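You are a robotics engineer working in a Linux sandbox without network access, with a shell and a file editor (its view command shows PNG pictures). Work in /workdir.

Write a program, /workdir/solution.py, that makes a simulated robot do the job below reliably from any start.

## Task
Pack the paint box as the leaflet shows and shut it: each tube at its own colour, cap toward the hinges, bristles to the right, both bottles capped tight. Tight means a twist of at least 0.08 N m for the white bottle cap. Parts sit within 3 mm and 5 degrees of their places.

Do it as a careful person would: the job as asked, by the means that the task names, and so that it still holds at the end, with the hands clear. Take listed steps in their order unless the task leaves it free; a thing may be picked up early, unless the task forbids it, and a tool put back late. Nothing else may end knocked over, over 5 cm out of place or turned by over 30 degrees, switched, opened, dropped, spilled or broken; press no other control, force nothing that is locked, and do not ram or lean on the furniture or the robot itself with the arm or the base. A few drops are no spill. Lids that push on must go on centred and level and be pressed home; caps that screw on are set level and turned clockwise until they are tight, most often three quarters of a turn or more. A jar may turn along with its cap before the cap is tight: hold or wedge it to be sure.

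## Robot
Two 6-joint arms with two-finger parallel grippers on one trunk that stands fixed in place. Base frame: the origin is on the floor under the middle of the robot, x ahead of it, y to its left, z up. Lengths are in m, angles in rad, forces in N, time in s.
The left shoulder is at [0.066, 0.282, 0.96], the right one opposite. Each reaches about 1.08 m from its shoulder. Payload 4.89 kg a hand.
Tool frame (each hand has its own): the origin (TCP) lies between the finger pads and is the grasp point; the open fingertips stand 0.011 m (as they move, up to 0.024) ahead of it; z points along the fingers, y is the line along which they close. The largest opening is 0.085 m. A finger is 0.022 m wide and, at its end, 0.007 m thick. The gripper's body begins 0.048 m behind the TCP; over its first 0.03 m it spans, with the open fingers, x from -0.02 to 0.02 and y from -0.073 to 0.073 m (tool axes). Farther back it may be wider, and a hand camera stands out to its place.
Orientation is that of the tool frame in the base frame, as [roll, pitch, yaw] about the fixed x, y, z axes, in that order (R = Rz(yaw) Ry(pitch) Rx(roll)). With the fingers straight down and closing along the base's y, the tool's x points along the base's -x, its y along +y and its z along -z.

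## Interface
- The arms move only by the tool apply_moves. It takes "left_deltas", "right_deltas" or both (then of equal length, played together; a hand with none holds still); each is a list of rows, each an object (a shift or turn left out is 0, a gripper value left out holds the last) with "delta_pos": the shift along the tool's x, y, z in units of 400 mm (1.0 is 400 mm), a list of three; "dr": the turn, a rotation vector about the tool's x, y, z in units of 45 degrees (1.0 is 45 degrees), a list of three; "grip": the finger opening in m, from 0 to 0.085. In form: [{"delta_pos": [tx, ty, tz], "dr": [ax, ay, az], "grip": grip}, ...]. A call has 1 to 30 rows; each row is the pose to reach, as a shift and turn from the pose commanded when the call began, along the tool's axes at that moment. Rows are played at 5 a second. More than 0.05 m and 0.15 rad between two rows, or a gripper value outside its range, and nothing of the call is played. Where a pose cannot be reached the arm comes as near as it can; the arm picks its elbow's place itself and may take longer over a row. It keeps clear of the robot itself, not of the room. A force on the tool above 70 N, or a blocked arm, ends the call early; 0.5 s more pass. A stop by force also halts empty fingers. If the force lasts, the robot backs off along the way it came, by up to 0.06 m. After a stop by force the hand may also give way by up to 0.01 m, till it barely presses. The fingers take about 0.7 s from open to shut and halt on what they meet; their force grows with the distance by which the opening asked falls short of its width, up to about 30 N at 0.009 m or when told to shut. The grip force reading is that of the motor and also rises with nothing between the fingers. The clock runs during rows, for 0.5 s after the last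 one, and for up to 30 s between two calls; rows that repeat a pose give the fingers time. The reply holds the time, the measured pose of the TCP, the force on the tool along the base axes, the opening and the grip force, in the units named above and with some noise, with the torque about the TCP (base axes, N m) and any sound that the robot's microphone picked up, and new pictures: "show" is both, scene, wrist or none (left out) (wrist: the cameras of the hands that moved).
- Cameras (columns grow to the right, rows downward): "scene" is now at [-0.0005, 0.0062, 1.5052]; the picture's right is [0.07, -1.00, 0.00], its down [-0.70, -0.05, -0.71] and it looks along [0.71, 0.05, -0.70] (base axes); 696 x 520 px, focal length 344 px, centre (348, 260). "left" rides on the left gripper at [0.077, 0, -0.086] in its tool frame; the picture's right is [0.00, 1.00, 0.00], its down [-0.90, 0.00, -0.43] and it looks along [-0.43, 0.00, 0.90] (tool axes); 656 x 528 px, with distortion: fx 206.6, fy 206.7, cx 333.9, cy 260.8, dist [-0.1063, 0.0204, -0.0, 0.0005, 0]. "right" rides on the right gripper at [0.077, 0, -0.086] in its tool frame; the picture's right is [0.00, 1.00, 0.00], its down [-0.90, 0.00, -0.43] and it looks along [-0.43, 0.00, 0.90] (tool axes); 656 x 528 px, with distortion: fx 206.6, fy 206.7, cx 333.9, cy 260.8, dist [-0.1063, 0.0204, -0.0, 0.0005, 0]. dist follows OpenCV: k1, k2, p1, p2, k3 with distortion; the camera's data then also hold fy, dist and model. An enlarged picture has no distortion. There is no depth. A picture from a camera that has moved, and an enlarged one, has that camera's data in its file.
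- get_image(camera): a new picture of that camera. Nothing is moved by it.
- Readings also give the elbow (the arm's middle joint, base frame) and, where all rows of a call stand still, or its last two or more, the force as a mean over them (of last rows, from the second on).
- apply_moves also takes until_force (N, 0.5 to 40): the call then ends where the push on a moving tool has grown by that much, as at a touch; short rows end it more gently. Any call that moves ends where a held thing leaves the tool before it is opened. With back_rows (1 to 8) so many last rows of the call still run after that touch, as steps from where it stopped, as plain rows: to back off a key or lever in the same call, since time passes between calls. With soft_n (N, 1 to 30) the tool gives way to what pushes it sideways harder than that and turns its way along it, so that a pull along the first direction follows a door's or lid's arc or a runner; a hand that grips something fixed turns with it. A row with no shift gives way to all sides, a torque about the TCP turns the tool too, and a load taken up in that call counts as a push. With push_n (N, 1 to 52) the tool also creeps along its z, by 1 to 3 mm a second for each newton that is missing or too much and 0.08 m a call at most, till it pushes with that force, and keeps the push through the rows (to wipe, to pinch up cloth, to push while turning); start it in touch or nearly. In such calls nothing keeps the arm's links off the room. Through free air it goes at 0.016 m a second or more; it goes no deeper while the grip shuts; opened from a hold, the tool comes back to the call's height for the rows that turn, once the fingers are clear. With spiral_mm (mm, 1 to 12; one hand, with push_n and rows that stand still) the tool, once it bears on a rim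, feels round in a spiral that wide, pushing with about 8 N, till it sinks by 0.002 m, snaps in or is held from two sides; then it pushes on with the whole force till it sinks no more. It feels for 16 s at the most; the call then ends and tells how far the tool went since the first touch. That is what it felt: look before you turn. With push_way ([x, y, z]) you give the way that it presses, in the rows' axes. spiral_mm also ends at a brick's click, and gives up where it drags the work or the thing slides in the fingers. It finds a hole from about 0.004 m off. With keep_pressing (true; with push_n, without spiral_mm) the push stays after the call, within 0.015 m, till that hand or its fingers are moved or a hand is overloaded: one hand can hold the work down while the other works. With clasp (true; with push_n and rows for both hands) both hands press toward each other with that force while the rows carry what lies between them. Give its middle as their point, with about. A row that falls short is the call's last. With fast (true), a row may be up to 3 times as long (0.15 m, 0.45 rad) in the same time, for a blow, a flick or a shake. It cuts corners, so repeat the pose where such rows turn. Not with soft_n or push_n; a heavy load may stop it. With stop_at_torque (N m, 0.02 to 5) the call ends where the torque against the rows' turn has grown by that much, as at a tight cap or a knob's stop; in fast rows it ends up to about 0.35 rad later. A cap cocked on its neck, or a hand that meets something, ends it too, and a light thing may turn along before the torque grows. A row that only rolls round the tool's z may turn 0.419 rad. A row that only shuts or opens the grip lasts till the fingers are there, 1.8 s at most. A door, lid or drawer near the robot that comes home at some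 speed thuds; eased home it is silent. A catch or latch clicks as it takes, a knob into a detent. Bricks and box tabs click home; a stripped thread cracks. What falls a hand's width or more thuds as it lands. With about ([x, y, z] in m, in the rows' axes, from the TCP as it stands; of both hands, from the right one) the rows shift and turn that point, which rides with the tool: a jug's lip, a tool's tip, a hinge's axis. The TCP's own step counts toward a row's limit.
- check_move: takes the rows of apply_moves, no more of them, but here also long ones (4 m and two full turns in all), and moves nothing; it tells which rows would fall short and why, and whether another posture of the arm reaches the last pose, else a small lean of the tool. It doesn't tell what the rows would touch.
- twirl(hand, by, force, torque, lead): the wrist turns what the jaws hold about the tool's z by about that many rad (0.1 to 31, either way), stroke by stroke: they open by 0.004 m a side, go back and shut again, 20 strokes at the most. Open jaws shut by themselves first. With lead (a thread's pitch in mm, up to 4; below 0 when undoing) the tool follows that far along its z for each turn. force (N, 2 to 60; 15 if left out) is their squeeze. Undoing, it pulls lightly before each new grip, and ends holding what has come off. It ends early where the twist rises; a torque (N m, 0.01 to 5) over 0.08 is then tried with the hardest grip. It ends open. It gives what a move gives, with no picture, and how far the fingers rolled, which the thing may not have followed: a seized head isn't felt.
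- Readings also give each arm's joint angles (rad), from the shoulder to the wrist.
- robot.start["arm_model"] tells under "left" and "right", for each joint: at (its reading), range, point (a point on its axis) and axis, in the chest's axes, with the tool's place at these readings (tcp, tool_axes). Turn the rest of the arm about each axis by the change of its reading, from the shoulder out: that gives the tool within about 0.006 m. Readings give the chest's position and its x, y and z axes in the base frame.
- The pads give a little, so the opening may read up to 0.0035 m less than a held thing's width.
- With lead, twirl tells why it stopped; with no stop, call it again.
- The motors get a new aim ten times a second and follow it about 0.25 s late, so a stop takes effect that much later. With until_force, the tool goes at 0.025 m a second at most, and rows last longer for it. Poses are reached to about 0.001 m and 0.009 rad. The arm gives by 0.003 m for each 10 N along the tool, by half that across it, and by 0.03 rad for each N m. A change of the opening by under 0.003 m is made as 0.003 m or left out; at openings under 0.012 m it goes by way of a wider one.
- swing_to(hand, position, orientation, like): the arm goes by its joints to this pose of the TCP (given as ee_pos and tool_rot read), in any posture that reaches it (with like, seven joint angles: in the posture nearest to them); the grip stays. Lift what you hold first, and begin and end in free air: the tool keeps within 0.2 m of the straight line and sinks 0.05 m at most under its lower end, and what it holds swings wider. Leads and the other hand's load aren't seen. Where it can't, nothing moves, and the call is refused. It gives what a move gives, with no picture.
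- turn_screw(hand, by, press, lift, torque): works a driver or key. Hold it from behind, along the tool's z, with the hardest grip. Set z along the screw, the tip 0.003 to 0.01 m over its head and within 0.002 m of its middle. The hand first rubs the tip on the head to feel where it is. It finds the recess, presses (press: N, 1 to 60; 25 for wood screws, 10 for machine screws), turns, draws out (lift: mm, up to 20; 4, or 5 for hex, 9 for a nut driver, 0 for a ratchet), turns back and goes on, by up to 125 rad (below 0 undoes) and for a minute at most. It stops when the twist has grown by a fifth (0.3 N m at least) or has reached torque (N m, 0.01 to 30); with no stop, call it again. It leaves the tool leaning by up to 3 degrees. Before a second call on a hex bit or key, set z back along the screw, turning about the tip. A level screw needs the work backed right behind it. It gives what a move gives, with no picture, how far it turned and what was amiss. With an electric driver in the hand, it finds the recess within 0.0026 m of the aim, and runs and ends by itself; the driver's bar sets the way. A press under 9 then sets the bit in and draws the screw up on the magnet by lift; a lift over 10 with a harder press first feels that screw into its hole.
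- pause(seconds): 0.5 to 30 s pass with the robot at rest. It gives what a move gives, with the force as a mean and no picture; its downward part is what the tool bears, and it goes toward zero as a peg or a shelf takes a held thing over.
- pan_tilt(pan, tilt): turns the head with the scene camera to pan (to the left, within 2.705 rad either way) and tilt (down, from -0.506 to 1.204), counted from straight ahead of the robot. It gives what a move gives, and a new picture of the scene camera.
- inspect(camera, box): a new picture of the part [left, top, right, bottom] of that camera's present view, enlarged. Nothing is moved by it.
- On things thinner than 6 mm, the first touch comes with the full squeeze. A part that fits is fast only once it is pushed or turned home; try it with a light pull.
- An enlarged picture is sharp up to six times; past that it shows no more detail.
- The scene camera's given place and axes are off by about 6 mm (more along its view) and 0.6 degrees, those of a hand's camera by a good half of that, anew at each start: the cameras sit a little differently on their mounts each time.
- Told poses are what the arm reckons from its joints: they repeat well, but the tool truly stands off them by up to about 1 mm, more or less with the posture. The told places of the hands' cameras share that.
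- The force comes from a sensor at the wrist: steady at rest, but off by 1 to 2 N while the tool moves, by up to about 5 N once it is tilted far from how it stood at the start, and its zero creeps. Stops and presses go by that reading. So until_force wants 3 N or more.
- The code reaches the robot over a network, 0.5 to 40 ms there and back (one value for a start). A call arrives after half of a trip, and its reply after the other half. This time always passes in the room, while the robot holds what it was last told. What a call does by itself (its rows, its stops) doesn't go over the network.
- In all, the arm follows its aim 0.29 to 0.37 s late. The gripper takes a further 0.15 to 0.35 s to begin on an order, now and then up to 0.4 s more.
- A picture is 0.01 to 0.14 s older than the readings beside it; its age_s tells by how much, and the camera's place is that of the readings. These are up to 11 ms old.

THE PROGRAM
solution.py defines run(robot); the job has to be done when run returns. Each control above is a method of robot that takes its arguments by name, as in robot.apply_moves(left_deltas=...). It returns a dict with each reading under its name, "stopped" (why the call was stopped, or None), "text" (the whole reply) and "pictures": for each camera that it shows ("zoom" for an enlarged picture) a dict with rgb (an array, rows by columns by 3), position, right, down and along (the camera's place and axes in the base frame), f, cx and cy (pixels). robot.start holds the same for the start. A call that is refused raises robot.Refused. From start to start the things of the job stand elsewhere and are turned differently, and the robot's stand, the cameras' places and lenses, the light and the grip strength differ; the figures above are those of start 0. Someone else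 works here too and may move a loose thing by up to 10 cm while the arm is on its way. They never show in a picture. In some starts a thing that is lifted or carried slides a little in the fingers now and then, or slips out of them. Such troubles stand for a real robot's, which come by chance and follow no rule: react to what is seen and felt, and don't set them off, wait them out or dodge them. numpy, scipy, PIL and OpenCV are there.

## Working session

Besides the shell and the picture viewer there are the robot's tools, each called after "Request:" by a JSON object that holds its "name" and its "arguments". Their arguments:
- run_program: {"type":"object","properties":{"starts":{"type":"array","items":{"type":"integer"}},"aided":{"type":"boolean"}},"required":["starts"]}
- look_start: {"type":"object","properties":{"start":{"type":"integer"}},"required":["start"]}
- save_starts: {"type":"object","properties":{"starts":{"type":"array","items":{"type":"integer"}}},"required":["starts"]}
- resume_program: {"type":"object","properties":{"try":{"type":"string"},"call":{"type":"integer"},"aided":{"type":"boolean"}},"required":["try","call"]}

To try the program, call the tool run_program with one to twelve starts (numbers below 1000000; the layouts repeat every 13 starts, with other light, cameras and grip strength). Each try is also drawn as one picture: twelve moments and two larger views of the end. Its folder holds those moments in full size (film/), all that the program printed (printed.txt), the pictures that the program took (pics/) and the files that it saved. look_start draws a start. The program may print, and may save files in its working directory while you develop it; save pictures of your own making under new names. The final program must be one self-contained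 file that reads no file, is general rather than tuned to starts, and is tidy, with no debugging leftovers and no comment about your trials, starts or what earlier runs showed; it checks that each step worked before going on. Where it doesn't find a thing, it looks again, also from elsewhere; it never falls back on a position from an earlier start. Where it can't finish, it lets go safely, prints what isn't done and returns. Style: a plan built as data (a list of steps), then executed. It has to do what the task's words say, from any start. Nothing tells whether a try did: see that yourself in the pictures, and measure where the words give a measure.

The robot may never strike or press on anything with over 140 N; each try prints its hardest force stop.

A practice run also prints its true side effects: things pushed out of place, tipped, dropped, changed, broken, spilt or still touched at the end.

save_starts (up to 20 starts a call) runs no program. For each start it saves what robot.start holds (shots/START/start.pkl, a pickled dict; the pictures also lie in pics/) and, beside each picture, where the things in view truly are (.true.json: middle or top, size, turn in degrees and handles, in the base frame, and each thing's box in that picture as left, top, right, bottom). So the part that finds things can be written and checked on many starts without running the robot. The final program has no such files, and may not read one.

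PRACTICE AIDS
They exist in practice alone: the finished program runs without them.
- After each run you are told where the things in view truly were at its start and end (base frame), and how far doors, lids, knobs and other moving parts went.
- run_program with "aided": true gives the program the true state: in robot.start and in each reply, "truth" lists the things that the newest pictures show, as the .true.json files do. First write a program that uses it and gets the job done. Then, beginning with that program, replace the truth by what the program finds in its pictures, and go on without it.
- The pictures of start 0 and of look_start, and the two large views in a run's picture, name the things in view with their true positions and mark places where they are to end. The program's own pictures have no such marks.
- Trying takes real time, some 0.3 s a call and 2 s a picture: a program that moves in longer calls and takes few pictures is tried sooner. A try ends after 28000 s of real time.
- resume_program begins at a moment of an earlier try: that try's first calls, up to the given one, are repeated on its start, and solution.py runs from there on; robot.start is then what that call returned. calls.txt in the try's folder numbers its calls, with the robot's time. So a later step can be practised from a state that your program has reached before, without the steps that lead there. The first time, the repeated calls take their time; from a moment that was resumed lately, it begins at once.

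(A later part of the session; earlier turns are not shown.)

```bash
cd /workdir && ls && wc -l src/* dev/* && cat src/10_geom.py src/20_hand.py src/25_shapes.py
```

```text
dev
pics
runs
shots
solution.py
src
start0
tmp
   160 src/10_geom.py
    89 src/20_hand.py
   156 src/25_shapes.py
   240 src/30_vision.py
   156 src/35_search.py
    39 src/40_kin.py
   122 src/50_arm.py
   170 src/55_scene.py
   179 src/60_plan.py
   210 src/70_skills.py
    76 src/75_closing.py
    32 src/80_plan.py
    40 dev/ba.py
     1 dev/build.sh
     1 dev/build0.sh
    42 dev/e1.py
    14 dev/e2.py
     8 dev/ed.py
    77 dev/hooks.py
    49 dev/lib.py
    19 dev/m0.py
    50 dev/meas.py
    15 dev/mont.py
    30 dev/pfit.py
     7 dev/pk2png.py
     7 dev/res.sh
    16 dev/rig0.py
     8 dev/sv.py
     8 dev/t1.py
    27 dev/t10.py
    22 dev/t11.py
    21 dev/t12.py
     7 dev/t13.py
    26 dev/t14.py
    26 dev/t15.py
    17 dev/t16.py
     9 dev/t17.py
    10 dev/t18.py
    10 dev/t19.py
    10 dev/t2.py
    12 dev/t20.py
     8 dev/t3.py
    23 dev/t4.py
    10 dev/t5.py
    13 dev/t6.py
    19 dev/t7.py
    25 dev/t8.py
    12 dev/t9.py
    58 dev/tri.py
     2 dev/x1.py
    57 dev/xlib.py
  2445 total
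"""Pack the paint box as its leaflet shows, and shut it.

Things are found by fitting their shapes to the pictures of the hand cameras. Grasps are chosen by
reach and clearance, and every step is checked by eye and by feel before the next one begins.
Shapes are written in mm; everything else is in m and rad, and poses are 4 x 4 matrices.
"""
import copy
import functools
import heapq
import itertools

import cv2
import numpy as np
from scipy.optimize import linear_sum_assignment
from scipy.spatial import ConvexHull
from scipy.spatial.transform import Rotation

MM = 0.001
DEG = np.pi / 180
UP = np.array([0.0, 0.0, 1.0])


# ---------------------------------------------------------------------------------- geometry

def pose(position=(0, 0, 0), axes=np.eye(3)):
    T = np.eye(4)
    T[:3, :3], T[:3, 3] = axes, position
    return T


def shift(x=0.0, y=0.0, z=0.0):
    return pose((x, y, z))


def turn(axis, angle):
    return pose(axes=Rotation.from_euler(axis, angle).as_matrix())


def nudge(six):
    """The pose of a shift followed by a rotation vector."""
    return pose(six[:3], Rotation.from_rotvec(six[3:6]).as_matrix())


def six_of(T):
    return np.r_[T[:3, 3], Rotation.from_matrix(T[:3, :3]).as_rotvec()]


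def inv(T):
    return pose(-T[:3, :3].T @ T[:3, 3], T[:3, :3].T)


def apply(T, points):
    return np.asarray(points) @ T[:3, :3].T + T[:3, 3]


def unit(v):
    return v / np.maximum(np.linalg.norm(v, axis=-1, keepdims=True), 1e-12)


def gap(A, B):
    """Distance and angle between two poses."""
    six = six_of(inv(A) @ B)
    return np.linalg.norm(six[:3]), np.linalg.norm(six[3:])


def heading(T):
    return np.arctan2(T[1, 0], T[0, 0])


def levelled(T, height):
    return pose((*T[:2, 3], height)) @ turn('z', heading(T))


class Solid:
    """A convex body of one colour, given by its corners in mm."""

    def __init__(self, corners, colour=None):
        hull = ConvexHull(np.asarray(corners, float) * MM)
        self.corners, self.colour = hull.points[hull.vertices], colour
        self.planes = hull.equations[np.unique(hull.equations.round(6), axis=0, return_index=True)[1]]
        self.edges = []
        for face, others in enumerate(hull.neighbors):
            for corner, other in enumerate(others):
                normals = hull.equations[[face, other], :3]
                if other > face and normals[0] @ normals[1] < 0.99999:
                    self.edges.append(np.r_[hull.points[np.delete(hull.simplices[face], corner)], normals])


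def block(xs, ys, zs, colour=None):
    return Solid(list(itertools.product(xs, ys, zs)), colour)


def ring(axis, at, half_a, half_b=None, sides=24):
    """The corners of an ellipse round an axis (0, 1 or 2), at a place along that axis."""
    angles = np.arange(sides) * 2 * np.pi / sides
    flat = np.c_[half_a * np.cos(angles), (half_a if half_b is None else half_b) * np.sin(angles)]
    return np.insert(flat, axis, at, axis=1)


def lathe(axis, colour, *sections):
    return Solid(np.vstack([ring(axis, *section) for section in sections]), colour)


def spread(start, end, spacing):
    count = max(1, int(round(np.linalg.norm(end - start) / spacing)))
    return start + (end - start) * ((np.arange(count) + 0.5) / count)[:, None]


class Shape:
    """A rigid thing made of convex solids, with sample points along its edges."""

    def __init__(self, solids, spacing=2 * MM):
        self.solids = solids
        self.corners = np.vstack([solid.corners for solid in solids])
        self.low = np.array([solid.corners.min(0) for solid in solids])
        self.high = np.array([solid.corners.max(0) for solid in solids])
        rows = [np.r_[point, unit(edge[1] - edge[0]), edge[2], edge[3], index]
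                for index, solid in enumerate(solids) for edge in solid.edges
                for point in spread(edge[0], edge[1], spacing)]
        self.points, self.tangents, self.side_a, self.side_b, owner = np.split(np.array(rows), [3, 6, 9, 12], axis=1)
        self.owner = owner[:, 0].astype(int)
        self.crease = np.sum(self.side_a * self.side_b, axis=1) < np.cos(28 * DEG)

    def cast(self, eye, rays):
        """For rays from one point: how far along each the shape is met, on which solid, and its normal there."""
        reach, which, normal = np.full(len(rays), np.inf), np.full(len(rays), -1), np.zeros((len(rays), 3))
        middles = (self.low + self.high) / 2 - eye
        spare = np.sum(middles ** 2 - (self.high - self.low) ** 2 / 4, axis=1)
        passing = np.maximum(middles @ unit(rays).T, 0) ** 2 > spare[:, None]
        for index in np.flatnonzero(passing.any(1)):
            solid, near = self.solids[index], np.flatnonzero(passing[index])
            slope = rays[near] @ solid.planes[:, :3].T
            slope[np.abs(slope) < 1e-12] = 1e-12
            at = -(solid.planes[:, :3] @ eye + solid.planes[:, 3]) / slope
            entries = np.where(slope < 0, at, -np.inf)
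            enter, leave = entries.max(1), np.where(slope > 0, at, np.inf).min(1)
            met = (enter < leave) & (enter > 0) & (enter < reach[near])
            reach[near[met]], which[near[met]] = enter[met], index
            normal[near[met]] = solid.planes[entries[met].argmax(1), :3]
        return reach, which, normal

    def clearance(self, points, limit):
        """About how far the nearest of the points is outside the shape (negative inside), up to a limit."""
        points = points[np.all((points > self.low.min(0) - limit) & (points < self.high.max(0) + limit), axis=1)]
        if len(points) == 0:
            return limit
        near = np.all((self.high > points.min(0) - limit) & (self.low < points.max(0) + limit), axis=1)
        planes = [self.solids[index].planes for index in np.flatnonzero(near)]
        return min([limit] + [(points @ p[:, :3].T + p[:, 3]).max(1).min() for p in planes])


def room(shape, T, things, limit=0.02):
    """About how much room is left between a shape and other things, up to a limit."""
    for other, U in things:
        between = inv(U) @ T
        corners = apply(between, shape.corners)
        if np.all(corners.max(0) > other.low.min(0) - limit) and np.all(corners.min(0) < other.high.max(0) + limit):
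            limit = other.clearance(apply(between, shape.points), limit) if limit > 0 else limit
            limit = shape.clearance(apply(inv(between), other.points), limit) if limit > 0 else limit
    return limit


# ---------------------------------------------------------------------------------- the hand

OPEN = 0.085
MOUNT = pose((0.077, 0, -0.086)) @ turn('y', -25.5 * DEG) @ turn('z', 90 * DEG)
PAD = ((11, -37.2), (11, -3.1), (8.8, 0))
BACKING = [(7.5, out, z) for out, z in ((6, -3), (13.5, -7), (13.5, -45), (6, -45))]


def tip_ahead(width):
    """How far the fingertips stand ahead of the TCP at an opening."""
    return np.sqrt(0.05715 ** 2 - (width / 2 - 0.006) ** 2) - 0.0325


def finger_solids(width, profile, colour=None):
    """A solid on each finger, from (half breadth, distance out from the pad's face, height over its tip)."""
    half, tip = width / 2 / MM, tip_ahead(width) / MM
    return [Solid([(s * x, side * (half + out), tip + z) for s in (-1, 1) for x, out, z in profile], colour)
            for side in (-1, 1)]


@functools.lru_cache(maxsize=None)
def pad_shape(opening):
    """The finger ends as their camera sees them, at an opening in mm."""
    layers = [([(x, out, z) for x, z in PAD for out in outs], colour)
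              for outs, colour in (((0.15, 1.7), 'skin'), ((1.7, 6.85), 'pad'))] + [(BACKING, 'backing')]
    return Shape([solid for layer in layers for solid in finger_solids(opening * MM, *layer)], spacing=1 * MM)


@functools.lru_cache(maxsize=None)
def hand_shape(opening):
    """The gripper with its camera, at an opening in mm."""
    width = opening * MM
    solids = finger_solids(width, [(x, out, z) for x, z in PAD for out in (0, 6.7)]) + finger_solids(width, BACKING)
    solids += finger_solids(width, [(13.5, out, z) for out, z in ((8, -34), (33, -37), (38, -45), (0, -45))])
    span = min(73, opening / 2 + 52)
    solids += [Solid([(s * 19.5, side * y, z) for s in (-1, 1) for y, z in (
        (opening / 2, tip_ahead(width) / MM - 42), (opening / 2 + 37, tip_ahead(width) / MM - 42),
        (span, -62), (span, -90), (10, -90))]) for side in (-1, 1)]
    solids += [block((-20, 20), (-43, 43), (-100, -48)), lathe(2, None, (-95, 39), (-165, 39)),
               block((30, 103), (-18, 18), (-118, -84)), block((-58, -30), (-18, 18), (-124, -84))]
    return Shape(solids, spacing=3 * MM)


@functools.lru_cache(maxsize=None)
def finger_screen(opening):
    """What of the gripper hides things from its own camera, at an opening in mm."""
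    width = opening * MM
    solids = finger_solids(width, [(12, out, z) for out in (-0.8, 15.5) for z in (1, -45)])
    solids += finger_solids(width, [(21, -1, -33), (21, 38, -33), (21, 3 - opening / 2, -80), (21, 75 - opening / 2, -80)])
    return Shape(solids + [block((-24, 24), (-75, 75), (-70, -44))], spacing=1)


def tool_pose(position, yaw=0.0, lean=(0.0, 0.0)):
    """Fingers down, turned by yaw, then leant by a level rotation vector."""
    return pose(position, Rotation.from_rotvec([*lean, 0]).as_matrix() @ turn('z', yaw)[:3, :3] @ np.diag([-1.0, 1, -1]))


def yaw_and_lean(T):
    axis = np.cross(-UP, T[:3, 2])
    lean = unit(axis) * np.arctan2(np.linalg.norm(axis), -T[2, 2])
    upright = Rotation.from_rotvec(-lean).as_matrix() @ T[:3, :3]
    return np.arctan2(-upright[0, 1], upright[1, 1]), lean[:2]


class Grip:
    """A way to hold a thing: the tool's pose in the thing's frame, and the thing's width there."""

    def __init__(self, T, width, cost):
        self.pose, self.width, self.cost = T, width, cost

    def centred(self, T):
        """A thing's pose in the tool's frame, after the closing fingers have brought it to their middle."""
        return shift(y=-(T @ self.pose)[1, 3]) @ T


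def pinch(centre, width, depth, frame=np.eye(4), leans=range(-60, 61, 10), rolls=(0,), cost=0.0):
    """Grips on a point of a thing (in mm), with the pads reaching a depth beyond that point.

    The fingers come down the frame's z and close along its y; they lean about y and roll about x, in degrees.
    """
    grips = []
    for lean, roll in itertools.product(leans, rolls):
        sin, cos, aside = abs(np.sin(lean * DEG)), np.cos(lean * DEG), np.clip(-lean / 5, -5, 5)
        bite = max(2.5, (depth + sin * abs(aside) - max(sin * x + cos * z for x, z in PAD)) / cos)
        T = pose(np.array(centre) * MM) @ frame @ tool_pose((0, 0, 0)) @ turn('x', roll * DEG) @ turn('y', lean * DEG)
        grips.append(Grip(T @ shift(-aside * MM, 0, bite * MM - tip_ahead(width * MM)), width * MM, cost + abs(roll) / 40))
    return grips


# ---------------------------------------------------------------------------------- the things

def bevelled(half, bevel, colour):
    """A block about the origin with its edges taken off."""
    return Solid([np.array(signs) * (np.array(half) - bevel * (np.arange(3) != axis))
                  for signs in itertools.product((-1, 1), repeat=3) for axis in range(3)], colour)


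def wall(axis, colour, outer, inner, ends, sides=24):
    """A hollow cylinder, as staves."""
    rings = [ring(axis, at, radius, sides=sides) for at in ends for radius in (outer, inner)]
    return [Solid([points[i + k - 1] for points in rings for k in (0, 1)], colour) for i in range(sides)]


SLOTS = -126.9 + 36.25 * np.arange(8)
BAR_NOTCH, DIVIDER_GROOVE, RACKS, NOTCHES = 13.2, 10.55, (-124.5, -67.7), (-28, -54, -80)
SOCKETS, SOCKET_ROW = (40.4, 83.7, 129.5), -54


def box_shape():
    """The box without its lid: x runs to its right, y toward its hinges, z up from its underside."""
    solids = [block((-160, 160), (-102, 102), (0, 6), 'walnut'), block((-152, 152), (-14, -2), (6, 24), 'any')]
    for side in (-1, 1):
        ends = (side * 146, side * 152)
        solids += [block((-160, 160), (side * 94, side * 102), (0, 38), 'walnut'),
                   block((side * 152, side * 160), (-102, 102), (0, 38), 'walnut'),
                   block(ends, (BAR_NOTCH - 14.5, BAR_NOTCH + 14.5), (18, 22.3), 'beech')]
        solids += [block(ends, (BAR_NOTCH + s * 6.5, BAR_NOTCH + s * 14.5), (18, 33), 'beech') for s in (-1, 1)]
        solids += [block((DIVIDER_GROOVE + side * 2.45, DIVIDER_GROOVE + side * 6.95), ys, (6, 30), 'beech')
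                   for ys in ((-22, -14), (-94, -86))]
    solids += [block((x - 1.4, x + 1.4), (-2, 94), (6, 13), 'beech') for x in -145 + 36.25 * np.arange(9)]
    teeth = np.r_[-14, [y + s * 5.3 for y in NOTCHES for s in (1, -1)], -94].reshape(-1, 2)
    for x in RACKS:
        solids += [block((x - 3.45, x + 3.45), ys, (6, top), 'beech')
                   for ys, top in [((-94, -14), 26)] + [(ys, 31) for ys in teeth]]
    webs = np.r_[17.5, [x + s * 16.6 for x in SOCKETS for s in (-1, 1)], 152].reshape(-1, 2)
    solids += [block(xs, (-94, -14), (6, 18), 'beech') for xs in webs]
    solids += [block((17.5, 152), (SOCKET_ROW + s * 16.6, SOCKET_ROW + s * 40), (6, 18), 'beech') for s in (-1, 1)]
    rim = ring(2, 0, 16.7)[:, :2]
    for a, b in zip(rim, np.roll(rim, 1, axis=0)):
        corners = a, b, a * 16.8 / np.abs(a).max(), b * 16.8 / np.abs(b).max()
        solids.append(Solid([(x + SOCKETS[0], y + SOCKET_ROW, z) for x, y in corners for z in (6, 18)], 'beech'))
    return Shape(solids)


def hinged(angle):
    """The lid's pose on the box."""
    return shift(0, 0.1043, 0.038) @ turn('x', -angle)


def lid_shape():
    """The lid with its tab, from the middle of its hinges."""
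    solids = [block((-160, 160), (-206.3, -2.3), (28, 33.3), 'walnut'), block((-19.6, 19.6), (-220.3, -206.3), (12.2, 15.3), 'any')]
    solids += [block((-160, 160), ys, (0.3, 33.3), 'walnut') for ys in ((-206.3, -198.3), (-10.3, -2.3))]
    return Shape(solids + [block(xs, (-206.3, -2.3), (0.3, 33.3), 'walnut') for xs in ((-160, -152), (152, 160))])


def tube_shape():
    """A paint tube, with its cap toward y."""
    def at(y):
        part = (y + 41) / 68.1
        return y, 14.6 - 4.6 * part, 0.6 + 9.4 * part

    return Shape([block((-14.6, 14.6), (-43.9, -41), (-0.6, 0.6), 'any'), lathe(1, 'paint', at(-41), at(-23.1)),
                  lathe(1, 'label', at(-23.1), at(-9.8)), lathe(1, 'paint', at(-9.8), at(27.1)),
                  lathe(1, 'any', (27.1, 10), (32.1, 4.1)), lathe(1, 'black', (32.1, 6.3), (42.8, 5.7))], 1.5 * MM)


def bottle_shape():
    body = [(i * half, j * half, z) for half, z in ((15, -25), (16, -24), (16, 8.2), (13.1, 12.8))
            for i in (-1, 1) for j in (-1, 1)]
    return Shape([Solid(body, 'amber'), lathe(2, 'amber', (12.8, 8.1), (22.7, 8.1), (25, 6.1)),
                  lathe(2, 'white', (24, 6.1), (25.05, 6.1)), block((-12.1, 12.1), (-16.05, 16.05), (-10.5, 2.5), 'label'),
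                  block((-16.05, 16.05), (-12.1, 12.1), (-10.5, 2.5), 'label')], 1.5 * MM)


def brush_shape():
    """A brush, with its bristles toward x."""
    return Shape([lathe(0, 'black', (-72.5, 2.1), (-54.6, 4.3), (14, 4.3)), lathe(0, 'any', (14, 4.3), (56.8, 5.6, 2.1)),
                  lathe(0, 'bristle', (56.8, 5.6, 2.1), (72.5, 6, 0.8))], 1.5 * MM)


def dipper_shape():
    return Shape(wall(2, 'steel', 16, 14.6, (-15, 15)) + [lathe(2, 'steel', (-15, 15.5), (-13, 15.5))], 1.5 * MM)


def cap_shape():
    return Shape([lathe(2, 'white', (-6.25, 12.5), (5.45, 12.5), (6.25, 11.7))], 1.5 * MM)


def bench_shape():
    """The table and what belongs on it or stands round it, from the middle of the mat's top."""
    solids = [block((-429, 429), (-159, 159), (-12, 0)), block((-610, 610), (-265, 520), (-60, -12)),
              block((-900, -628), (-900, 900), (-100, 900)), block((-520, -150), (210, 380), (-12, 265)),
              block((-105, 150), (185, 480), (-12, 25))]
    solids += [block((395 + side * 2.5, 395 + side * 11), (64.5, 104.5), (0, 10)) for side in (-1, 1)]
    solids += [block((x - 4, x + 4), (-137, -34), (0, 17)) for x in (255, 316)]
    return Shape(solids, spacing=5 * MM)


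class Kind:
    """A sort of thing: its shape, how it can lie on a table, and the turns that leave it the same.

    Each lie is an orientation with the number of like headings in a full turn (0 if it is round).
    """

    def __init__(self, name, shape, lies, twins=(), grips=(), squeeze=9 * MM):
        self.name, self.shape, self.grips, self.squeeze = name, shape, grips, squeeze
        self.twins = [np.eye(4), *twins]
        self.lies = [(shift(z=-apply(T, shape.corners)[:, 2].min()) @ T, fold) for T, fold in lies]
        self.radius = np.linalg.norm(shape.corners, axis=1).max()
        self.round = lies[0][1] == 0


def from_the_side(width, length, depth, at=0):
    """Grips on a lying jar: across it, or by its two ends."""
    leans = range(-40, 41, 10)
    return [grip for way in (LEVEL, turn('z', np.pi)) for grip in
            pinch((0, 0, at), width, depth, ON_SIDE @ way, leans, cost=0.3)
            + pinch((0, 0, 0), length, depth, ON_SIDE @ ACROSS @ way, leans, cost=1)]


TABLE_TOP, MAT_TOP = 0.740, 0.752
TABLE_CORNERS = (0.48, -0.72), (1.16, 0.72)
LEVEL, ON_SIDE, OVERTURNED = np.eye(4), turn('y', 90 * DEG), turn('x', 180 * DEG)
ROLLED, ACROSS = turn('x', 90 * DEG), turn('z', 90 * DEG)
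HALF_TURNS = [turn(axis, np.pi) for axis in 'xyz']
SPINS = [turn('z', k * 30 * DEG) for k in range(1, 12)]

BENCH, LID = bench_shape(), lid_shape()
BACKDROP, FIXTURES, REST = Shape(BENCH.solids[3:5], spacing=1), Shape(BENCH.solids[5:]), Shape(BENCH.solids[7:])
MAT = Kind('mat', Shape([block((-429, 429), (-159, 159), (-12, 0), 'mat')], 4 * MM), [(LEVEL, 2)])
BOX = Kind('box', box_shape(), [(LEVEL, 1)])
RESTING_TUBE = turn('x', 7.9 * DEG)
TUBE = Kind('tube', tube_shape(), [(RESTING_TUBE, 1)], HALF_TURNS[1:2], [
    grip for way in (90, -90) for grip in pinch(
        (0, 25, 0), 21.5, 4.5, inv(RESTING_TUBE) @ turn('z', way * DEG), range(-50, 51, 5), (0, -10, 10, -20, 20))],
    squeeze=4.5 * MM)
BAR = Kind('keeper bar', Shape([bevelled((151, 6, 7), 1.1, 'beech')]), [(LEVEL, 2), (ROLLED, 2)], HALF_TURNS, [
    grip for x, cost in ((-32, 0), (32, 1), (-80, 2), (80, 2)) for frame, width in ((LEVEL, 12), (ROLLED, 14))
    for depth in (4.5, 3, 1.5) for grip in pinch((x, 0, 0), width, depth, frame, range(-30, 31, 10), cost=cost + 1.5 - depth / 3)])
DIVIDER = Kind('divider', Shape([bevelled((2, 39.5, 15), 0.8, 'beech')]), [(LEVEL, 2), (ON_SIDE, 2)], HALF_TURNS, [
    *pinch((0, 0, 6), 4, 6, ACROSS), *pinch((0, 24, 6), 4, 6, ACROSS, cost=1), *pinch((0, -24, 6), 4, 6, ACROSS, cost=1),
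    *[grip for y in (-22, 22) for grip in pinch((0, y, 0), 30, 1.5, ON_SIDE @ ACROSS, (-10, 0, 10), cost=1)]])
DIPPER = Kind('dipper', dipper_shape(), [(LEVEL, 0), (OVERTURNED, 0), (ON_SIDE, 1)], SPINS, [
    *pinch((0, 0, 7), 32, 7), *pinch((0, 0, -7), 32, 7, OVERTURNED), *from_the_side(32, 30, 7)])
BOTTLE = Kind('bottle', bottle_shape(), [(LEVEL, 4), (ON_SIDE, 1)], SPINS[2::3], [
    *pinch((0, 0, 0), 32, 8), *from_the_side(32, 50, 7, at=-6),
    *[grip for way in (0, 45) for grip in pinch((0, 0, 19), 16.2, 4.5, turn('z', way * DEG), range(-40, 41, 10), cost=1.5)]])
CAP = Kind('cap', cap_shape(), [(LEVEL, 0), (OVERTURNED, 0), (ON_SIDE, 1)], SPINS, [
    *pinch((0, 0, 1), 25, 5), *pinch((0, 0, -1), 25, 5, OVERTURNED), *from_the_side(25, 12.5, 5)])
BRUSH = Kind('brush', brush_shape(), [(LEVEL, 1)], HALF_TURNS[:1], [
    grip for way in (0, 180) for depth, cost in ((6, 0), (3, 0.7)) for grip in
    pinch((-16, 0, 0), 8.6, depth, turn('z', way * DEG), range(-50, 51, 10), (0, -12, 12, -24, 24), cost)])
```

```bash
cd /workdir && cat src/30_vision.py src/35_search.py
```

```text
# ---------------------------------------------------------------------------------- pictures

def tints(rgb):
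    """Colours as brightness, red over green and green over blue, all as logarithms."""
    return np.log(rgb.astype(np.float32) + 10) @ np.float32([[0.35, 1, 0], [0.45, -1, 1], [0.2, 0, -1]])


class View:
    """An enlarged picture with its camera, and with what hides things in it."""

    def __init__(self, picture, camera, screens=()):
        self.rgb, self.camera, self.screens = picture['rgb'], camera, list(screens)
        self.f, self.centre = picture['f'], np.array([picture['cx'], picture['cy']]) - 0.5
        self.size = np.array(self.rgb.shape[1::-1])
        self.tints = tints(cv2.GaussianBlur(self.rgb, (0, 0), 0.8))
        self.tones = cv2.GaussianBlur(np.sqrt(self.rgb.astype(np.float32) + 4), (0, 0), 0.9)

    def project(self, points, camera=None):
        local = apply(inv(self.camera if camera is None else camera), points)
        return local[..., :2] / np.maximum(local[..., 2:], 1e-3) * self.f + self.centre

    def rays(self, pixels):
        flat = (np.asarray(pixels, float) - self.centre) / self.f
        return np.concatenate([flat, np.ones_like(flat[..., :1])], axis=-1) @ self.camera[:3, :3].T

    def lift(self, pixels, height):
        """Where the rays through these pixels come down to a height."""
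        rays = self.rays(pixels)
        return self.camera[:3, 3] + rays * (height - self.camera[2, 3]) / np.minimum(rays[..., 2:], -1e-3)

    def inside(self, pixels, border=3):
        return np.all((pixels > border) & (pixels < self.size - 1 - border), axis=-1)

    def among(self, things):
        """The same view, with these shapes as further screens."""
        view = copy.copy(self)
        view.screens = self.screens + list(things)
        return view

    def open_to(self, points):
        """Which points are in the picture and behind none of its screens."""
        free = self.inside(self.project(points))
        for shape, T in self.screens:
            if free.any():
                eye = apply(inv(T), self.camera[:3, 3])
                free[free] = shape.cast(eye, apply(inv(T), points[free]) - eye)[0] > 0.997
        return free

    def uncovered(self, things):
        """A mask of the picture that is 0 on and just round these shapes, and 1 elsewhere."""
        mask = np.ones(self.rgb.shape[:2], np.float32)
        for shape, T in things:
            for solid in shape.solids:
                corners = np.clip(self.project(apply(T, solid.corners)), -9000, 9000)
                cv2.fillConvexPoly(mask, cv2.convexHull(np.int32(corners.round())), 0)
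        return cv2.erode(mask, np.ones((5, 5)))


def sample(image, pixels):
    pixels = pixels.astype(np.float32)
    return cv2.remap(image, pixels[..., 0], pixels[..., 1], cv2.INTER_LINEAR, borderMode=cv2.BORDER_REPLICATE)


def outline(view, shape, T, most=1200):
    """The edge points of a shape that should show in a view: their indices, pixels, normals in the picture and worth.

    A crease is worth less than a silhouette, and nothing if it is too close to one to be told from it.
    """
    eye = apply(inv(T), view.camera[:3, 3])
    rays = shape.points - eye
    face_a, face_b = np.sum(rays * shape.side_a, axis=1) < 0, np.sum(rays * shape.side_b, axis=1) < 0
    index = np.flatnonzero((face_a != face_b) | (face_a & shape.crease))
    index = index[view.inside(view.project(apply(T, shape.points[index])))]
    index = index[::1 + len(index) // (3 * most)]
    if len(index) == 0:
        return index, np.zeros((0, 2)), np.zeros((0, 2)), np.zeros(0)
    rays, across = rays[index], unit(np.cross(rays[index], shape.tangents[index]))
    length = np.linalg.norm(rays, axis=1)
    beside = [rays + across * step for size in (0.25 * MM, 3.5 * length[:, None] / view.f) for step in (size, -size)]
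    reach, which, normal = (np.stack(np.split(found, 4)) for found in shape.cast(eye, np.vstack(beside)))
    depth = (np.minimum(reach[:2], 9) - 1) * length
    colours = np.array([solid.colour for solid in shape.solids] + ['nothing'])[which]
    crease = (colours[0] != colours[1]) | (np.sum(normal[0] * normal[1], axis=1) < 0.88)
    silhouette = np.abs(depth[0] - depth[1]) > 3 * MM
    keep = (depth.min(0) > -2.5 * MM) & (depth.max(0) > -0.6 * MM) & (silhouette | crease & (which.min(0) >= 0))
    if keep.any():
        keep[keep] = view.open_to(apply(T, shape.points[index[keep]]))
    index = index[keep]
    pixels = view.project(apply(T, shape.points[index]))
    along = unit(view.project(apply(T, shape.points[index] + shape.tangents[index] * MM)) - pixels)
    return index, pixels, along[:, ::-1] * (1, -1), np.where(silhouette, 1.0, 0.6)[keep]


def evened(shape, index, worth):
    """The worth of edge points, raised for those that run in a direction in which few do."""
    ways = np.abs(shape.tangents[index]).argmax(1)
    return worth / np.sqrt(np.bincount(ways, worth)[ways])


def match(view, shape, T, reach):
    """Pair a shape's edge points with the nearest clear edges of a view, up to `reach` m away."""
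    index, pixels, normals, worth = outline(view, shape, T)
    if len(index) == 0:
        return index, pixels, normals, worth, worth
    depth = apply(inv(view.camera) @ T, shape.points[index])[:, 2]
    span = max(2.5, reach * view.f / np.median(depth))
    steps = np.arange(-np.ceil(span) - 2, np.ceil(span) + 3)
    line = pixels[:, None] + steps[:, None] * normals[:, None]
    aside = normals[:, None, ::-1] * (1.5, -1.5)
    tones = (sample(view.tones, line) + sample(view.tones, line + aside) + sample(view.tones, line - aside)) / 3
    slope = np.linalg.norm(tones[:, 2:] - tones[:, :-2], axis=2) / 2
    peak = (slope[:, 1:-1] >= slope[:, :-2]) & (slope[:, 1:-1] > slope[:, 2:])
    merit = peak * np.sqrt(slope[:, 1:-1]) * np.exp(-0.7 * (steps[2:-2] / span) ** 2)
    best, rows = merit.argmax(1) + 1, np.arange(len(index))
    before, top, after = (slope[rows, best + k] for k in (-1, 0, 1))
    offset = steps[best + 1] + np.clip(0.5 * (before - after) / np.minimum(before - 2 * top + after, -1e-6), -1, 1)
    strength = top ** 2 / (top ** 2 + 0.25 ** 2) * (merit.max(1) > 0)
    return index, pixels + offset[:, None] * normals, normals, worth, strength


def likeliest(views, shape, T, frame, spans):
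    """The pose near T at which a shape's outline meets the most edges, within spans along and about a frame's axes."""
    lever = np.linalg.norm(apply(inv(frame) @ T, shape.corners), axis=1).max()
    steps = np.repeat([0.6 * MM, 0.8 * MM / lever], 3)
    counts = np.minimum(np.array(spans) // steps, 16).astype(int)
    grid = np.array(list(itertools.product(*[np.linspace(-1, 1, 2 * count + 1) * (count > 0) for count in counts])))
    turns, shifts = Rotation.from_rotvec(grid[:, 3:] * spans[3:]).as_matrix(), grid[:, None, :3] * spans[:3]
    score = np.zeros(len(grid))
    for view in views:
        index, _, normals, worth = outline(view, shape, T)
        if len(index):
            worth, few = evened(shape, index, worth), slice(None, None, 1 + len(index) // 160)
            moved = apply(frame, apply(inv(frame) @ T, shape.points[index[few]]) @ turns.transpose(0, 2, 1) + shifts)
            pixels, across = view.project(moved), normals[few] * max(1.0, 0.4 * MM * view.f / gap(view.camera, T)[0])
            for rows in np.array_split(np.arange(len(grid)), 1 + len(grid) // 9000):
                rise = sample(view.tones, pixels[rows] + across) - sample(view.tones, pixels[rows] - across)
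                rise = np.einsum('ijk,ijk->ij', rise, rise)
                score[rows] += rise / (rise + 1) @ worth[few]
    best = np.argmax(score * (1 - 0.06 * np.sum(grid ** 2, axis=1)) - 1e-9 * np.abs(grid).sum(1))
    return frame @ nudge(grid[best] * spans) @ inv(frame) @ T


def sight_planes(view, shape, T, reach):
    """A shape's edge points, the planes through the camera and the edges seen near them, and their weights."""
    index, pixels, normals, worth, strength = match(view, shape, T, reach)
    planes = unit(np.c_[normals, -np.sum(normals * (pixels - view.centre), axis=1) / view.f])
    return shape.points[index], planes, worth * strength


def robust_step(slopes, misses, weights, reach, x, doubt):
    """One Gauss-Newton step that pays little heed to edges far off, with x held to zero within its doubt."""
    weights = weights / (1 + (misses / (0.5 * reach)) ** 2) ** 2 / (0.6 * MM) ** 2
    stiffness = slopes.T @ (slopes * weights[:, None]) + np.diag(np.square(doubt, dtype=float) ** -1)
    return x - np.linalg.solve(stiffness, slopes.T @ (misses * weights) + x / np.square(doubt))


def fit(views, shape, T, doubt, reach, axes=np.eye(3)):
    """The pose near T at which a shape's outline lies on the views' edges.

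    doubt tells how far T may be off along and about the given axes; edges are first sought within reach.
    """
    anchor = pose(T[:3, 3], axes)
    local, x = inv(anchor) @ T, np.zeros(6)
    for reach in np.geomspace(reach, 0.6 * MM, 2 + int(np.log(reach / (0.6 * MM)) / 0.45)):
        points, planes, levels, weights = [], [], [], []
        for view in views:
            seen, normals, weight = sight_planes(view, shape, anchor @ nudge(x) @ local, reach)
            camera = inv(anchor) @ view.camera
            points.append(apply(local, seen))
            planes.append(normals @ camera[:3, :3].T)
            levels.append(planes[-1] @ camera[:3, 3])
            weights.append(weight)
        points, planes, levels, weights = map(np.concatenate, (points, planes, levels, weights))
        for _ in range(4):
            moved = apply(nudge(x), points)
            slopes = np.c_[planes, np.cross(moved - x[:3], planes)]
            x = robust_step(slopes, np.sum(moved * planes, axis=1) - levels, weights, reach, x, doubt)
    return anchor @ nudge(x) @ local


def calibrate(views, pads, box):
    """Where a camera sits on its hand, from its views of the box and one of the finger pads."""
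    fingers = pad_shape(pads.opening)
    sights = [(view, BOX.shape, 0.1, 0.01) for view in views] + [(pads, fingers, 1.0, 0.0015)]
    doubt = np.r_[0.02, 0.02, 0.001, 0.001, 0.001, 0.1, 0.004, 0.004, 0.007, 0.007, 0.007, 0.007]

    def placed(view, x):
        return view.tool if view is pads else box @ nudge(x[:6])

    def misses(x):
        return np.concatenate([np.sum(apply(inv(view.tool @ MOUNT @ nudge(x[6:])) @ placed(view, x), points) * planes, axis=1)
                               for view, points, planes, _ in pairs])

    offsets = np.mgrid[-4:5:4, -4:5:4, -12:13:4].reshape(3, -1).T * MM @ MOUNT[:3, :3].T
    trials = [fit([pads], fingers, pads.tool @ shift(*offset), [0.005] * 3 + [1e-5] * 3, 2.5 * MM) for offset in offsets]
    seeming = max(trials, key=lambda T: support([pads], fingers, T))
    x = np.r_[np.zeros(6), six_of(inv(MOUNT) @ inv(seeming) @ pads.tool @ MOUNT)]
    for reach in np.array([10, 7, 5, 3.5, 2.5, 2, 1.5, 1, 0.7, 0.6]) * MM:
        pairs = []
        for view, shape, worth, farthest in sights:
            view.camera = view.tool @ MOUNT @ nudge(x[6:])
            points, planes, weights = sight_planes(view, shape, placed(view, x), min(reach, farthest))
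            pairs.append((view, points, planes, weights * worth))
        for _ in range(3):
            now = misses(x)
            slopes = np.stack([(misses(x + 1e-6 * way) - now) / 1e-6 for way in np.eye(12)], axis=1)
            x = robust_step(slopes, now, np.concatenate([pair[3] for pair in pairs]), reach, x, doubt)
    return MOUNT @ nudge(x[6:])


def surface_tints(view, shape, T, most=400):
    """The colours that a view shows on a shape's faces, with the names of the colours due there."""
    pixels = view.project(apply(T, shape.corners))
    low, high = np.maximum(pixels.min(0), 0), np.minimum(pixels.max(0), view.size)
    if np.any(high <= low):
        return np.zeros((0, 3)), np.zeros(0, str)
    step = max(1.0, np.sqrt(np.prod(high - low) / (4 * most)))
    pixels = np.mgrid[low[0]:high[0]:step, low[1]:high[1]:step].reshape(2, -1).T
    eye, rays = view.camera[:3, 3], view.rays(pixels)
    reach, which, normal = shape.cast(apply(inv(T), eye), rays @ T[:3, :3])
    keep = (which >= 0) & (np.sum(normal * unit(rays @ T[:3, :3]), axis=1) < -0.35)
    keep[keep] = view.open_to(eye + rays[keep] * reach[keep, None])
    columns, rows = pixels[keep].round().astype(int).T
    return view.tints[rows, columns], np.array([solid.colour for solid in shape.solids])[which[keep]]


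def support(views, shape, T):
    """From 0 to 1, how well the views show the edges that a shape should have at a pose."""
    borne = []
    for view in views:
        index, pixels, _, worth, strength = match(view, shape, T, 0.6 * MM)
        points = apply(T, shape.points[index])
        miss = np.linalg.norm(view.project(points) - pixels, axis=1)
        allowed = np.maximum(0.9, 0.45 * MM * view.f / np.linalg.norm(points - view.camera[:3, 3], axis=1))
        borne.append((index, worth, strength / (1 + (miss / allowed) ** 4)))
    index, worth, strength = map(np.concatenate, zip(*borne))
    worth = evened(shape, index, worth) if len(index) else worth
    return worth @ strength / (worth.sum() + 1.5)


# ---------------------------------------------------------------------------------- finding things

PAINTS = {'white': (0.42, 0.03, 0.02), 'yellow': (0.05, 0.17, 1.14), 'ochre': (0, 0.28, 0.5),
          'orange': (-0.24, 0.76, 0.48), 'crimson': (-0.34, 0.78, -0.1), 'violet': (-0.36, 0.34, -0.55),
          'blue': (-0.5, -0.42, -0.48), 'umber': (-0.55, 0.25, 0.16)}
TINTS = {**PAINTS, 'mat': (-0.1, 0, 0), 'label': (0.1, 0.06, 0.07), 'black': (-1.0, 0.04, 0.01),
         'amber': (-0.75, 0.43, 0.43), 'beech': (-0.15, 0.23, 0.28), 'walnut': (-0.65, 0.27, 0.17),
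         'bristle': (0.05, 0.14, 0.2), 'steel': (-0.2, 0.06, 0.08)}
MAT_GREY = np.float32([4.98, 0.02, 0.06])


def likeness(seen, colour):
    """From 0 to 1, how well tints (counted from the mat's grey) agree with a named colour."""
    if colour == 'paint':
        return np.max([likeness(seen, name) for name in PAINTS], axis=0)
    due = np.float32(TINTS[colour])
    slack = np.r_[0.55 if colour in ('steel', 'label', 'beech') else 0.4, 0.07 + 0.3 * np.abs(due[1:])].astype(np.float32)
    return 1 / (1 + 0.5 * np.sum(((seen - due) / slack) ** 2, axis=-1) ** 2 / 2)


def grade(views, shape, T, grey, paint='paint'):
    """From 0 to 1, how well the views bear out a shape at a pose: by its edges, and by its colours."""
    agreement = {}
    for view in views:
        seen, names = surface_tints(view, shape, T)
        shadow = np.float32([0.5 * (gap(view.camera, T)[0] < 0.24), 0, 0])
        for name in set(names) - {'any'}:
            lit, shaded = (likeness(seen[names == name] - grey + lift, paint if name == 'paint' else name) for lift in (0, shadow))
            agreement.setdefault(name, []).extend(np.maximum(lit, shaded))
    if not agreement:
        return 0.0
    colour = np.average([np.mean(a) for a in agreement.values()], weights=[len(a) ** 0.5 for a in agreement.values()])
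    return support(views, shape, T) * min(1.0, colour / 0.7)


@functools.lru_cache(maxsize=None)
def stencil(kind, lie):
    """What a thing shows from above: edge points with their directions, and face points with their colours."""
    T = kind.lies[lie][0]
    blank = {'rgb': np.zeros((500, 500, 3), np.uint8), 'f': 240 * 3 / kind.radius, 'cx': 250, 'cy': 250}
    view = View(blank, pose((0, 0, 3)) @ turn('x', np.pi))
    index, _, normals, _ = outline(view, kind.shape, T)
    edges, angles = apply(T, kind.shape.points[index]), np.arctan2(-normals[:, 1], normals[:, 0])
    rays = view.rays(np.mgrid[0:500:4, 0:500:4].reshape(2, -1).T)
    reach, which, _ = kind.shape.cast(apply(inv(T), view.camera[:3, 3]), rays @ T[:3, :3])
    names = np.array([solid.colour for solid in kind.shape.solids] + ['any'])[which]
    faces = []
    for name in sorted(set(names) - {'any'}):
        points = view.camera[:3, 3] + rays[names == name] * reach[names == name, None]
        faces += [(points[i], name) for i in np.linspace(0, len(points) - 1, 16).astype(int)[2:-2]]
    groups = [np.flatnonzero((np.cos(2 * angles) > 0) == way) for way in (True, False)]
    share = (110 if kind is BOX else 44) / sum(len(group) ** 0.5 for group in groups)
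    chosen = np.concatenate([group[scattered(edges[group], share * len(group) ** 0.5)] for group in groups])
    return edges[chosen], angles[chosen], faces


def scattered(points, count):
    """The indices of so many points that lie far apart."""
    chosen, nearest = [], np.full(len(points), np.inf)
    while len(chosen) < min(count, len(points)):
        chosen.append(int(nearest.argmax()))
        nearest = np.minimum(nearest, np.linalg.norm(points - points[chosen[-1]], axis=1))
    return chosen


class Chart:
    """Views laid flat over a part of the table, as maps of their edges and colours at any height."""

    def __init__(self, views, low, high, cell, grey, level=MAT_TOP + 3 * MM):
        self.views, self.low, self.cell, self.grey, self.level = views, np.array(low), cell, grey, level
        self.size = np.ceil((np.array(high) - low) / cell).astype(int)
        self.flats, self.maps = [self.flatten(view) for view in views], {}

    def flatten(self, view):
        cells = np.mgrid[:2 * self.size[0], :2 * self.size[1]].transpose(1, 2, 0)
        points = np.dstack([self.low + cells * self.cell / 2, np.full(cells.shape[:2], self.level)])
        pixels = view.project(points)
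        blur = 0.2 * self.cell * view.f / (view.camera[2, 3] - self.level)
        tones = sample(cv2.GaussianBlur(2 * view.tones - view.tones.mean(2, keepdims=True), (0, 0), blur), pixels)
        dx, dy = (cv2.Sobel(tones, -1, *order, scale=1 / 8) for order in ((0, 1), (1, 0)))
        xx, xy, yy = (np.sum(a * b, axis=2) for a, b in ((dx, dx), (dx, dy), (dy, dy)))
        slopes = [np.sqrt(np.maximum(xx * c * c + 2 * xy * c * s + yy * s * s, 0))
                  for c, s in np.float32([(np.cos(a), np.sin(a)) for a in np.arange(8) * np.pi / 8])]
        layers = {'tints': sample(view.tints, pixels) - self.grey, 'pixels': pixels,
                  'seen': view.inside(pixels, 1) * sample(view.uncovered(view.screens), pixels)}
        crest, square = xx + yy, np.ones((3, 3))
        crest = crest > 0.7 * cv2.dilate(crest, square)
        for way in range(8):
            clear = crest * np.maximum(slopes[way] - 1.3 * slopes[way - 4], 0) ** 2
            layers[way] = cv2.blur(cv2.dilate(clear / (clear + 0.12), square), (3, 3))
        return layers

    def blank_out(self, things):
        """Leave out of later searches what these shapes cover."""
        for view, layers in zip(self.views, self.flats):
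            layers['seen'] *= sample(view.uncovered(things), layers['pixels'])
        self.maps = {}

    def map(self, what, height):
        """How strongly each cell shows an edge in one of eight directions, or a named colour, as 0 to 255."""
        step = round((height - self.level) / (2 * self.cell))
        if (what, step) not in self.maps:
            total, seen = 0, 0
            for view, layers in zip(self.views, self.flats):
                if what not in layers:
                    layers[what] = likeness(layers['tints'], what)
                above = view.camera[2, 3] - self.level
                scale = above / (above - step * 2 * self.cell)
                foot = (view.camera[:2, 3] - self.low) * 2 / self.cell * (1 - scale)
                warp = np.array([[2 * scale, 0, foot[1]], [0, 2 * scale, foot[0]]])
                strength, inside = (cv2.warpAffine(layers[name], warp, self.size[::-1], flags=cv2.WARP_INVERSE_MAP | 1)
                                    for name in (what, 'seen'))
                total, seen = total + strength * inside, seen + inside
            self.maps[what, step] = np.uint16(255 * total / np.maximum(seen, 1))
        return self.maps[what, step]

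    def gather(self, marks, T):
        """For each cell, the mean of the maps under a thing's marks if it stood there."""
        total = np.zeros(self.size, np.uint16)
        points = apply(T, [point for point, _ in marks])
        for (i, j), height, (_, what) in zip(np.round(points[:, :2] / self.cell).astype(int), points[:, 2], marks):
            rows, columns = self.size - (abs(i), abs(j))
            if rows > 0 and columns > 0:
                total[max(-i, 0):, max(-j, 0):][:rows, :columns] += self.map(what, height)[max(i, 0):, max(j, 0):][:rows, :columns]
        return total * np.float32(1 / 255 / len(marks))

    def search(self, kind, height, most, allowed=None):
        """The likeliest poses of a kind of thing that stands on a level at that height, with their scores.

        allowed tells for an array of places whether the thing's middle may be there.
        """
        found, places = [], self.low + self.cell * np.mgrid[:self.size[0], :self.size[1]].transpose(1, 2, 0)
        for lie, (resting, fold) in enumerate(kind.lies):
            edges, angles, faces = stencil(kind, lie)
            count = int(np.ceil(2 * np.pi / fold * kind.radius / (1.5 * self.cell))) if fold else 1
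            best, yaws = np.zeros(self.size, np.float32), np.zeros(self.size, np.float32)
            for yaw in np.arange(count) * 2 * np.pi / max(fold, 1) / count:
                T = shift(z=height) @ turn('z', yaw)
                ways = np.round((angles + yaw) / (np.pi / 8)).astype(int) % 8
                score = self.gather(list(zip(edges, ways.tolist())), T) * self.gather(faces, T)
                np.putmask(yaws, score > best, yaw)
                np.maximum(best, score, out=best)
            if allowed:
                best *= allowed(places)
            peaks = np.argwhere((best == cv2.dilate(best, np.ones((15, 15)))) & (best > 0.03))
            found += [(best[i, j], pose((*places[i, j], height)) @ turn('z', yaws[i, j]) @ resting)
                      for i, j in peaks[np.argsort(-best[tuple(peaks.T)])[:most]]]
        return sorted(found, key=lambda pair: -pair[0])


def name_paints(seen, paints):
    """Which of the paints each of these tints is, no paint twice."""
    distances = np.linalg.norm((np.array(seen)[:, None] - [PAINTS[paint] for paint in paints]) * (0.4, 1, 1), axis=2)
    return [paints[index] for index in linear_sum_assignment(distances ** 2)[1]]
```

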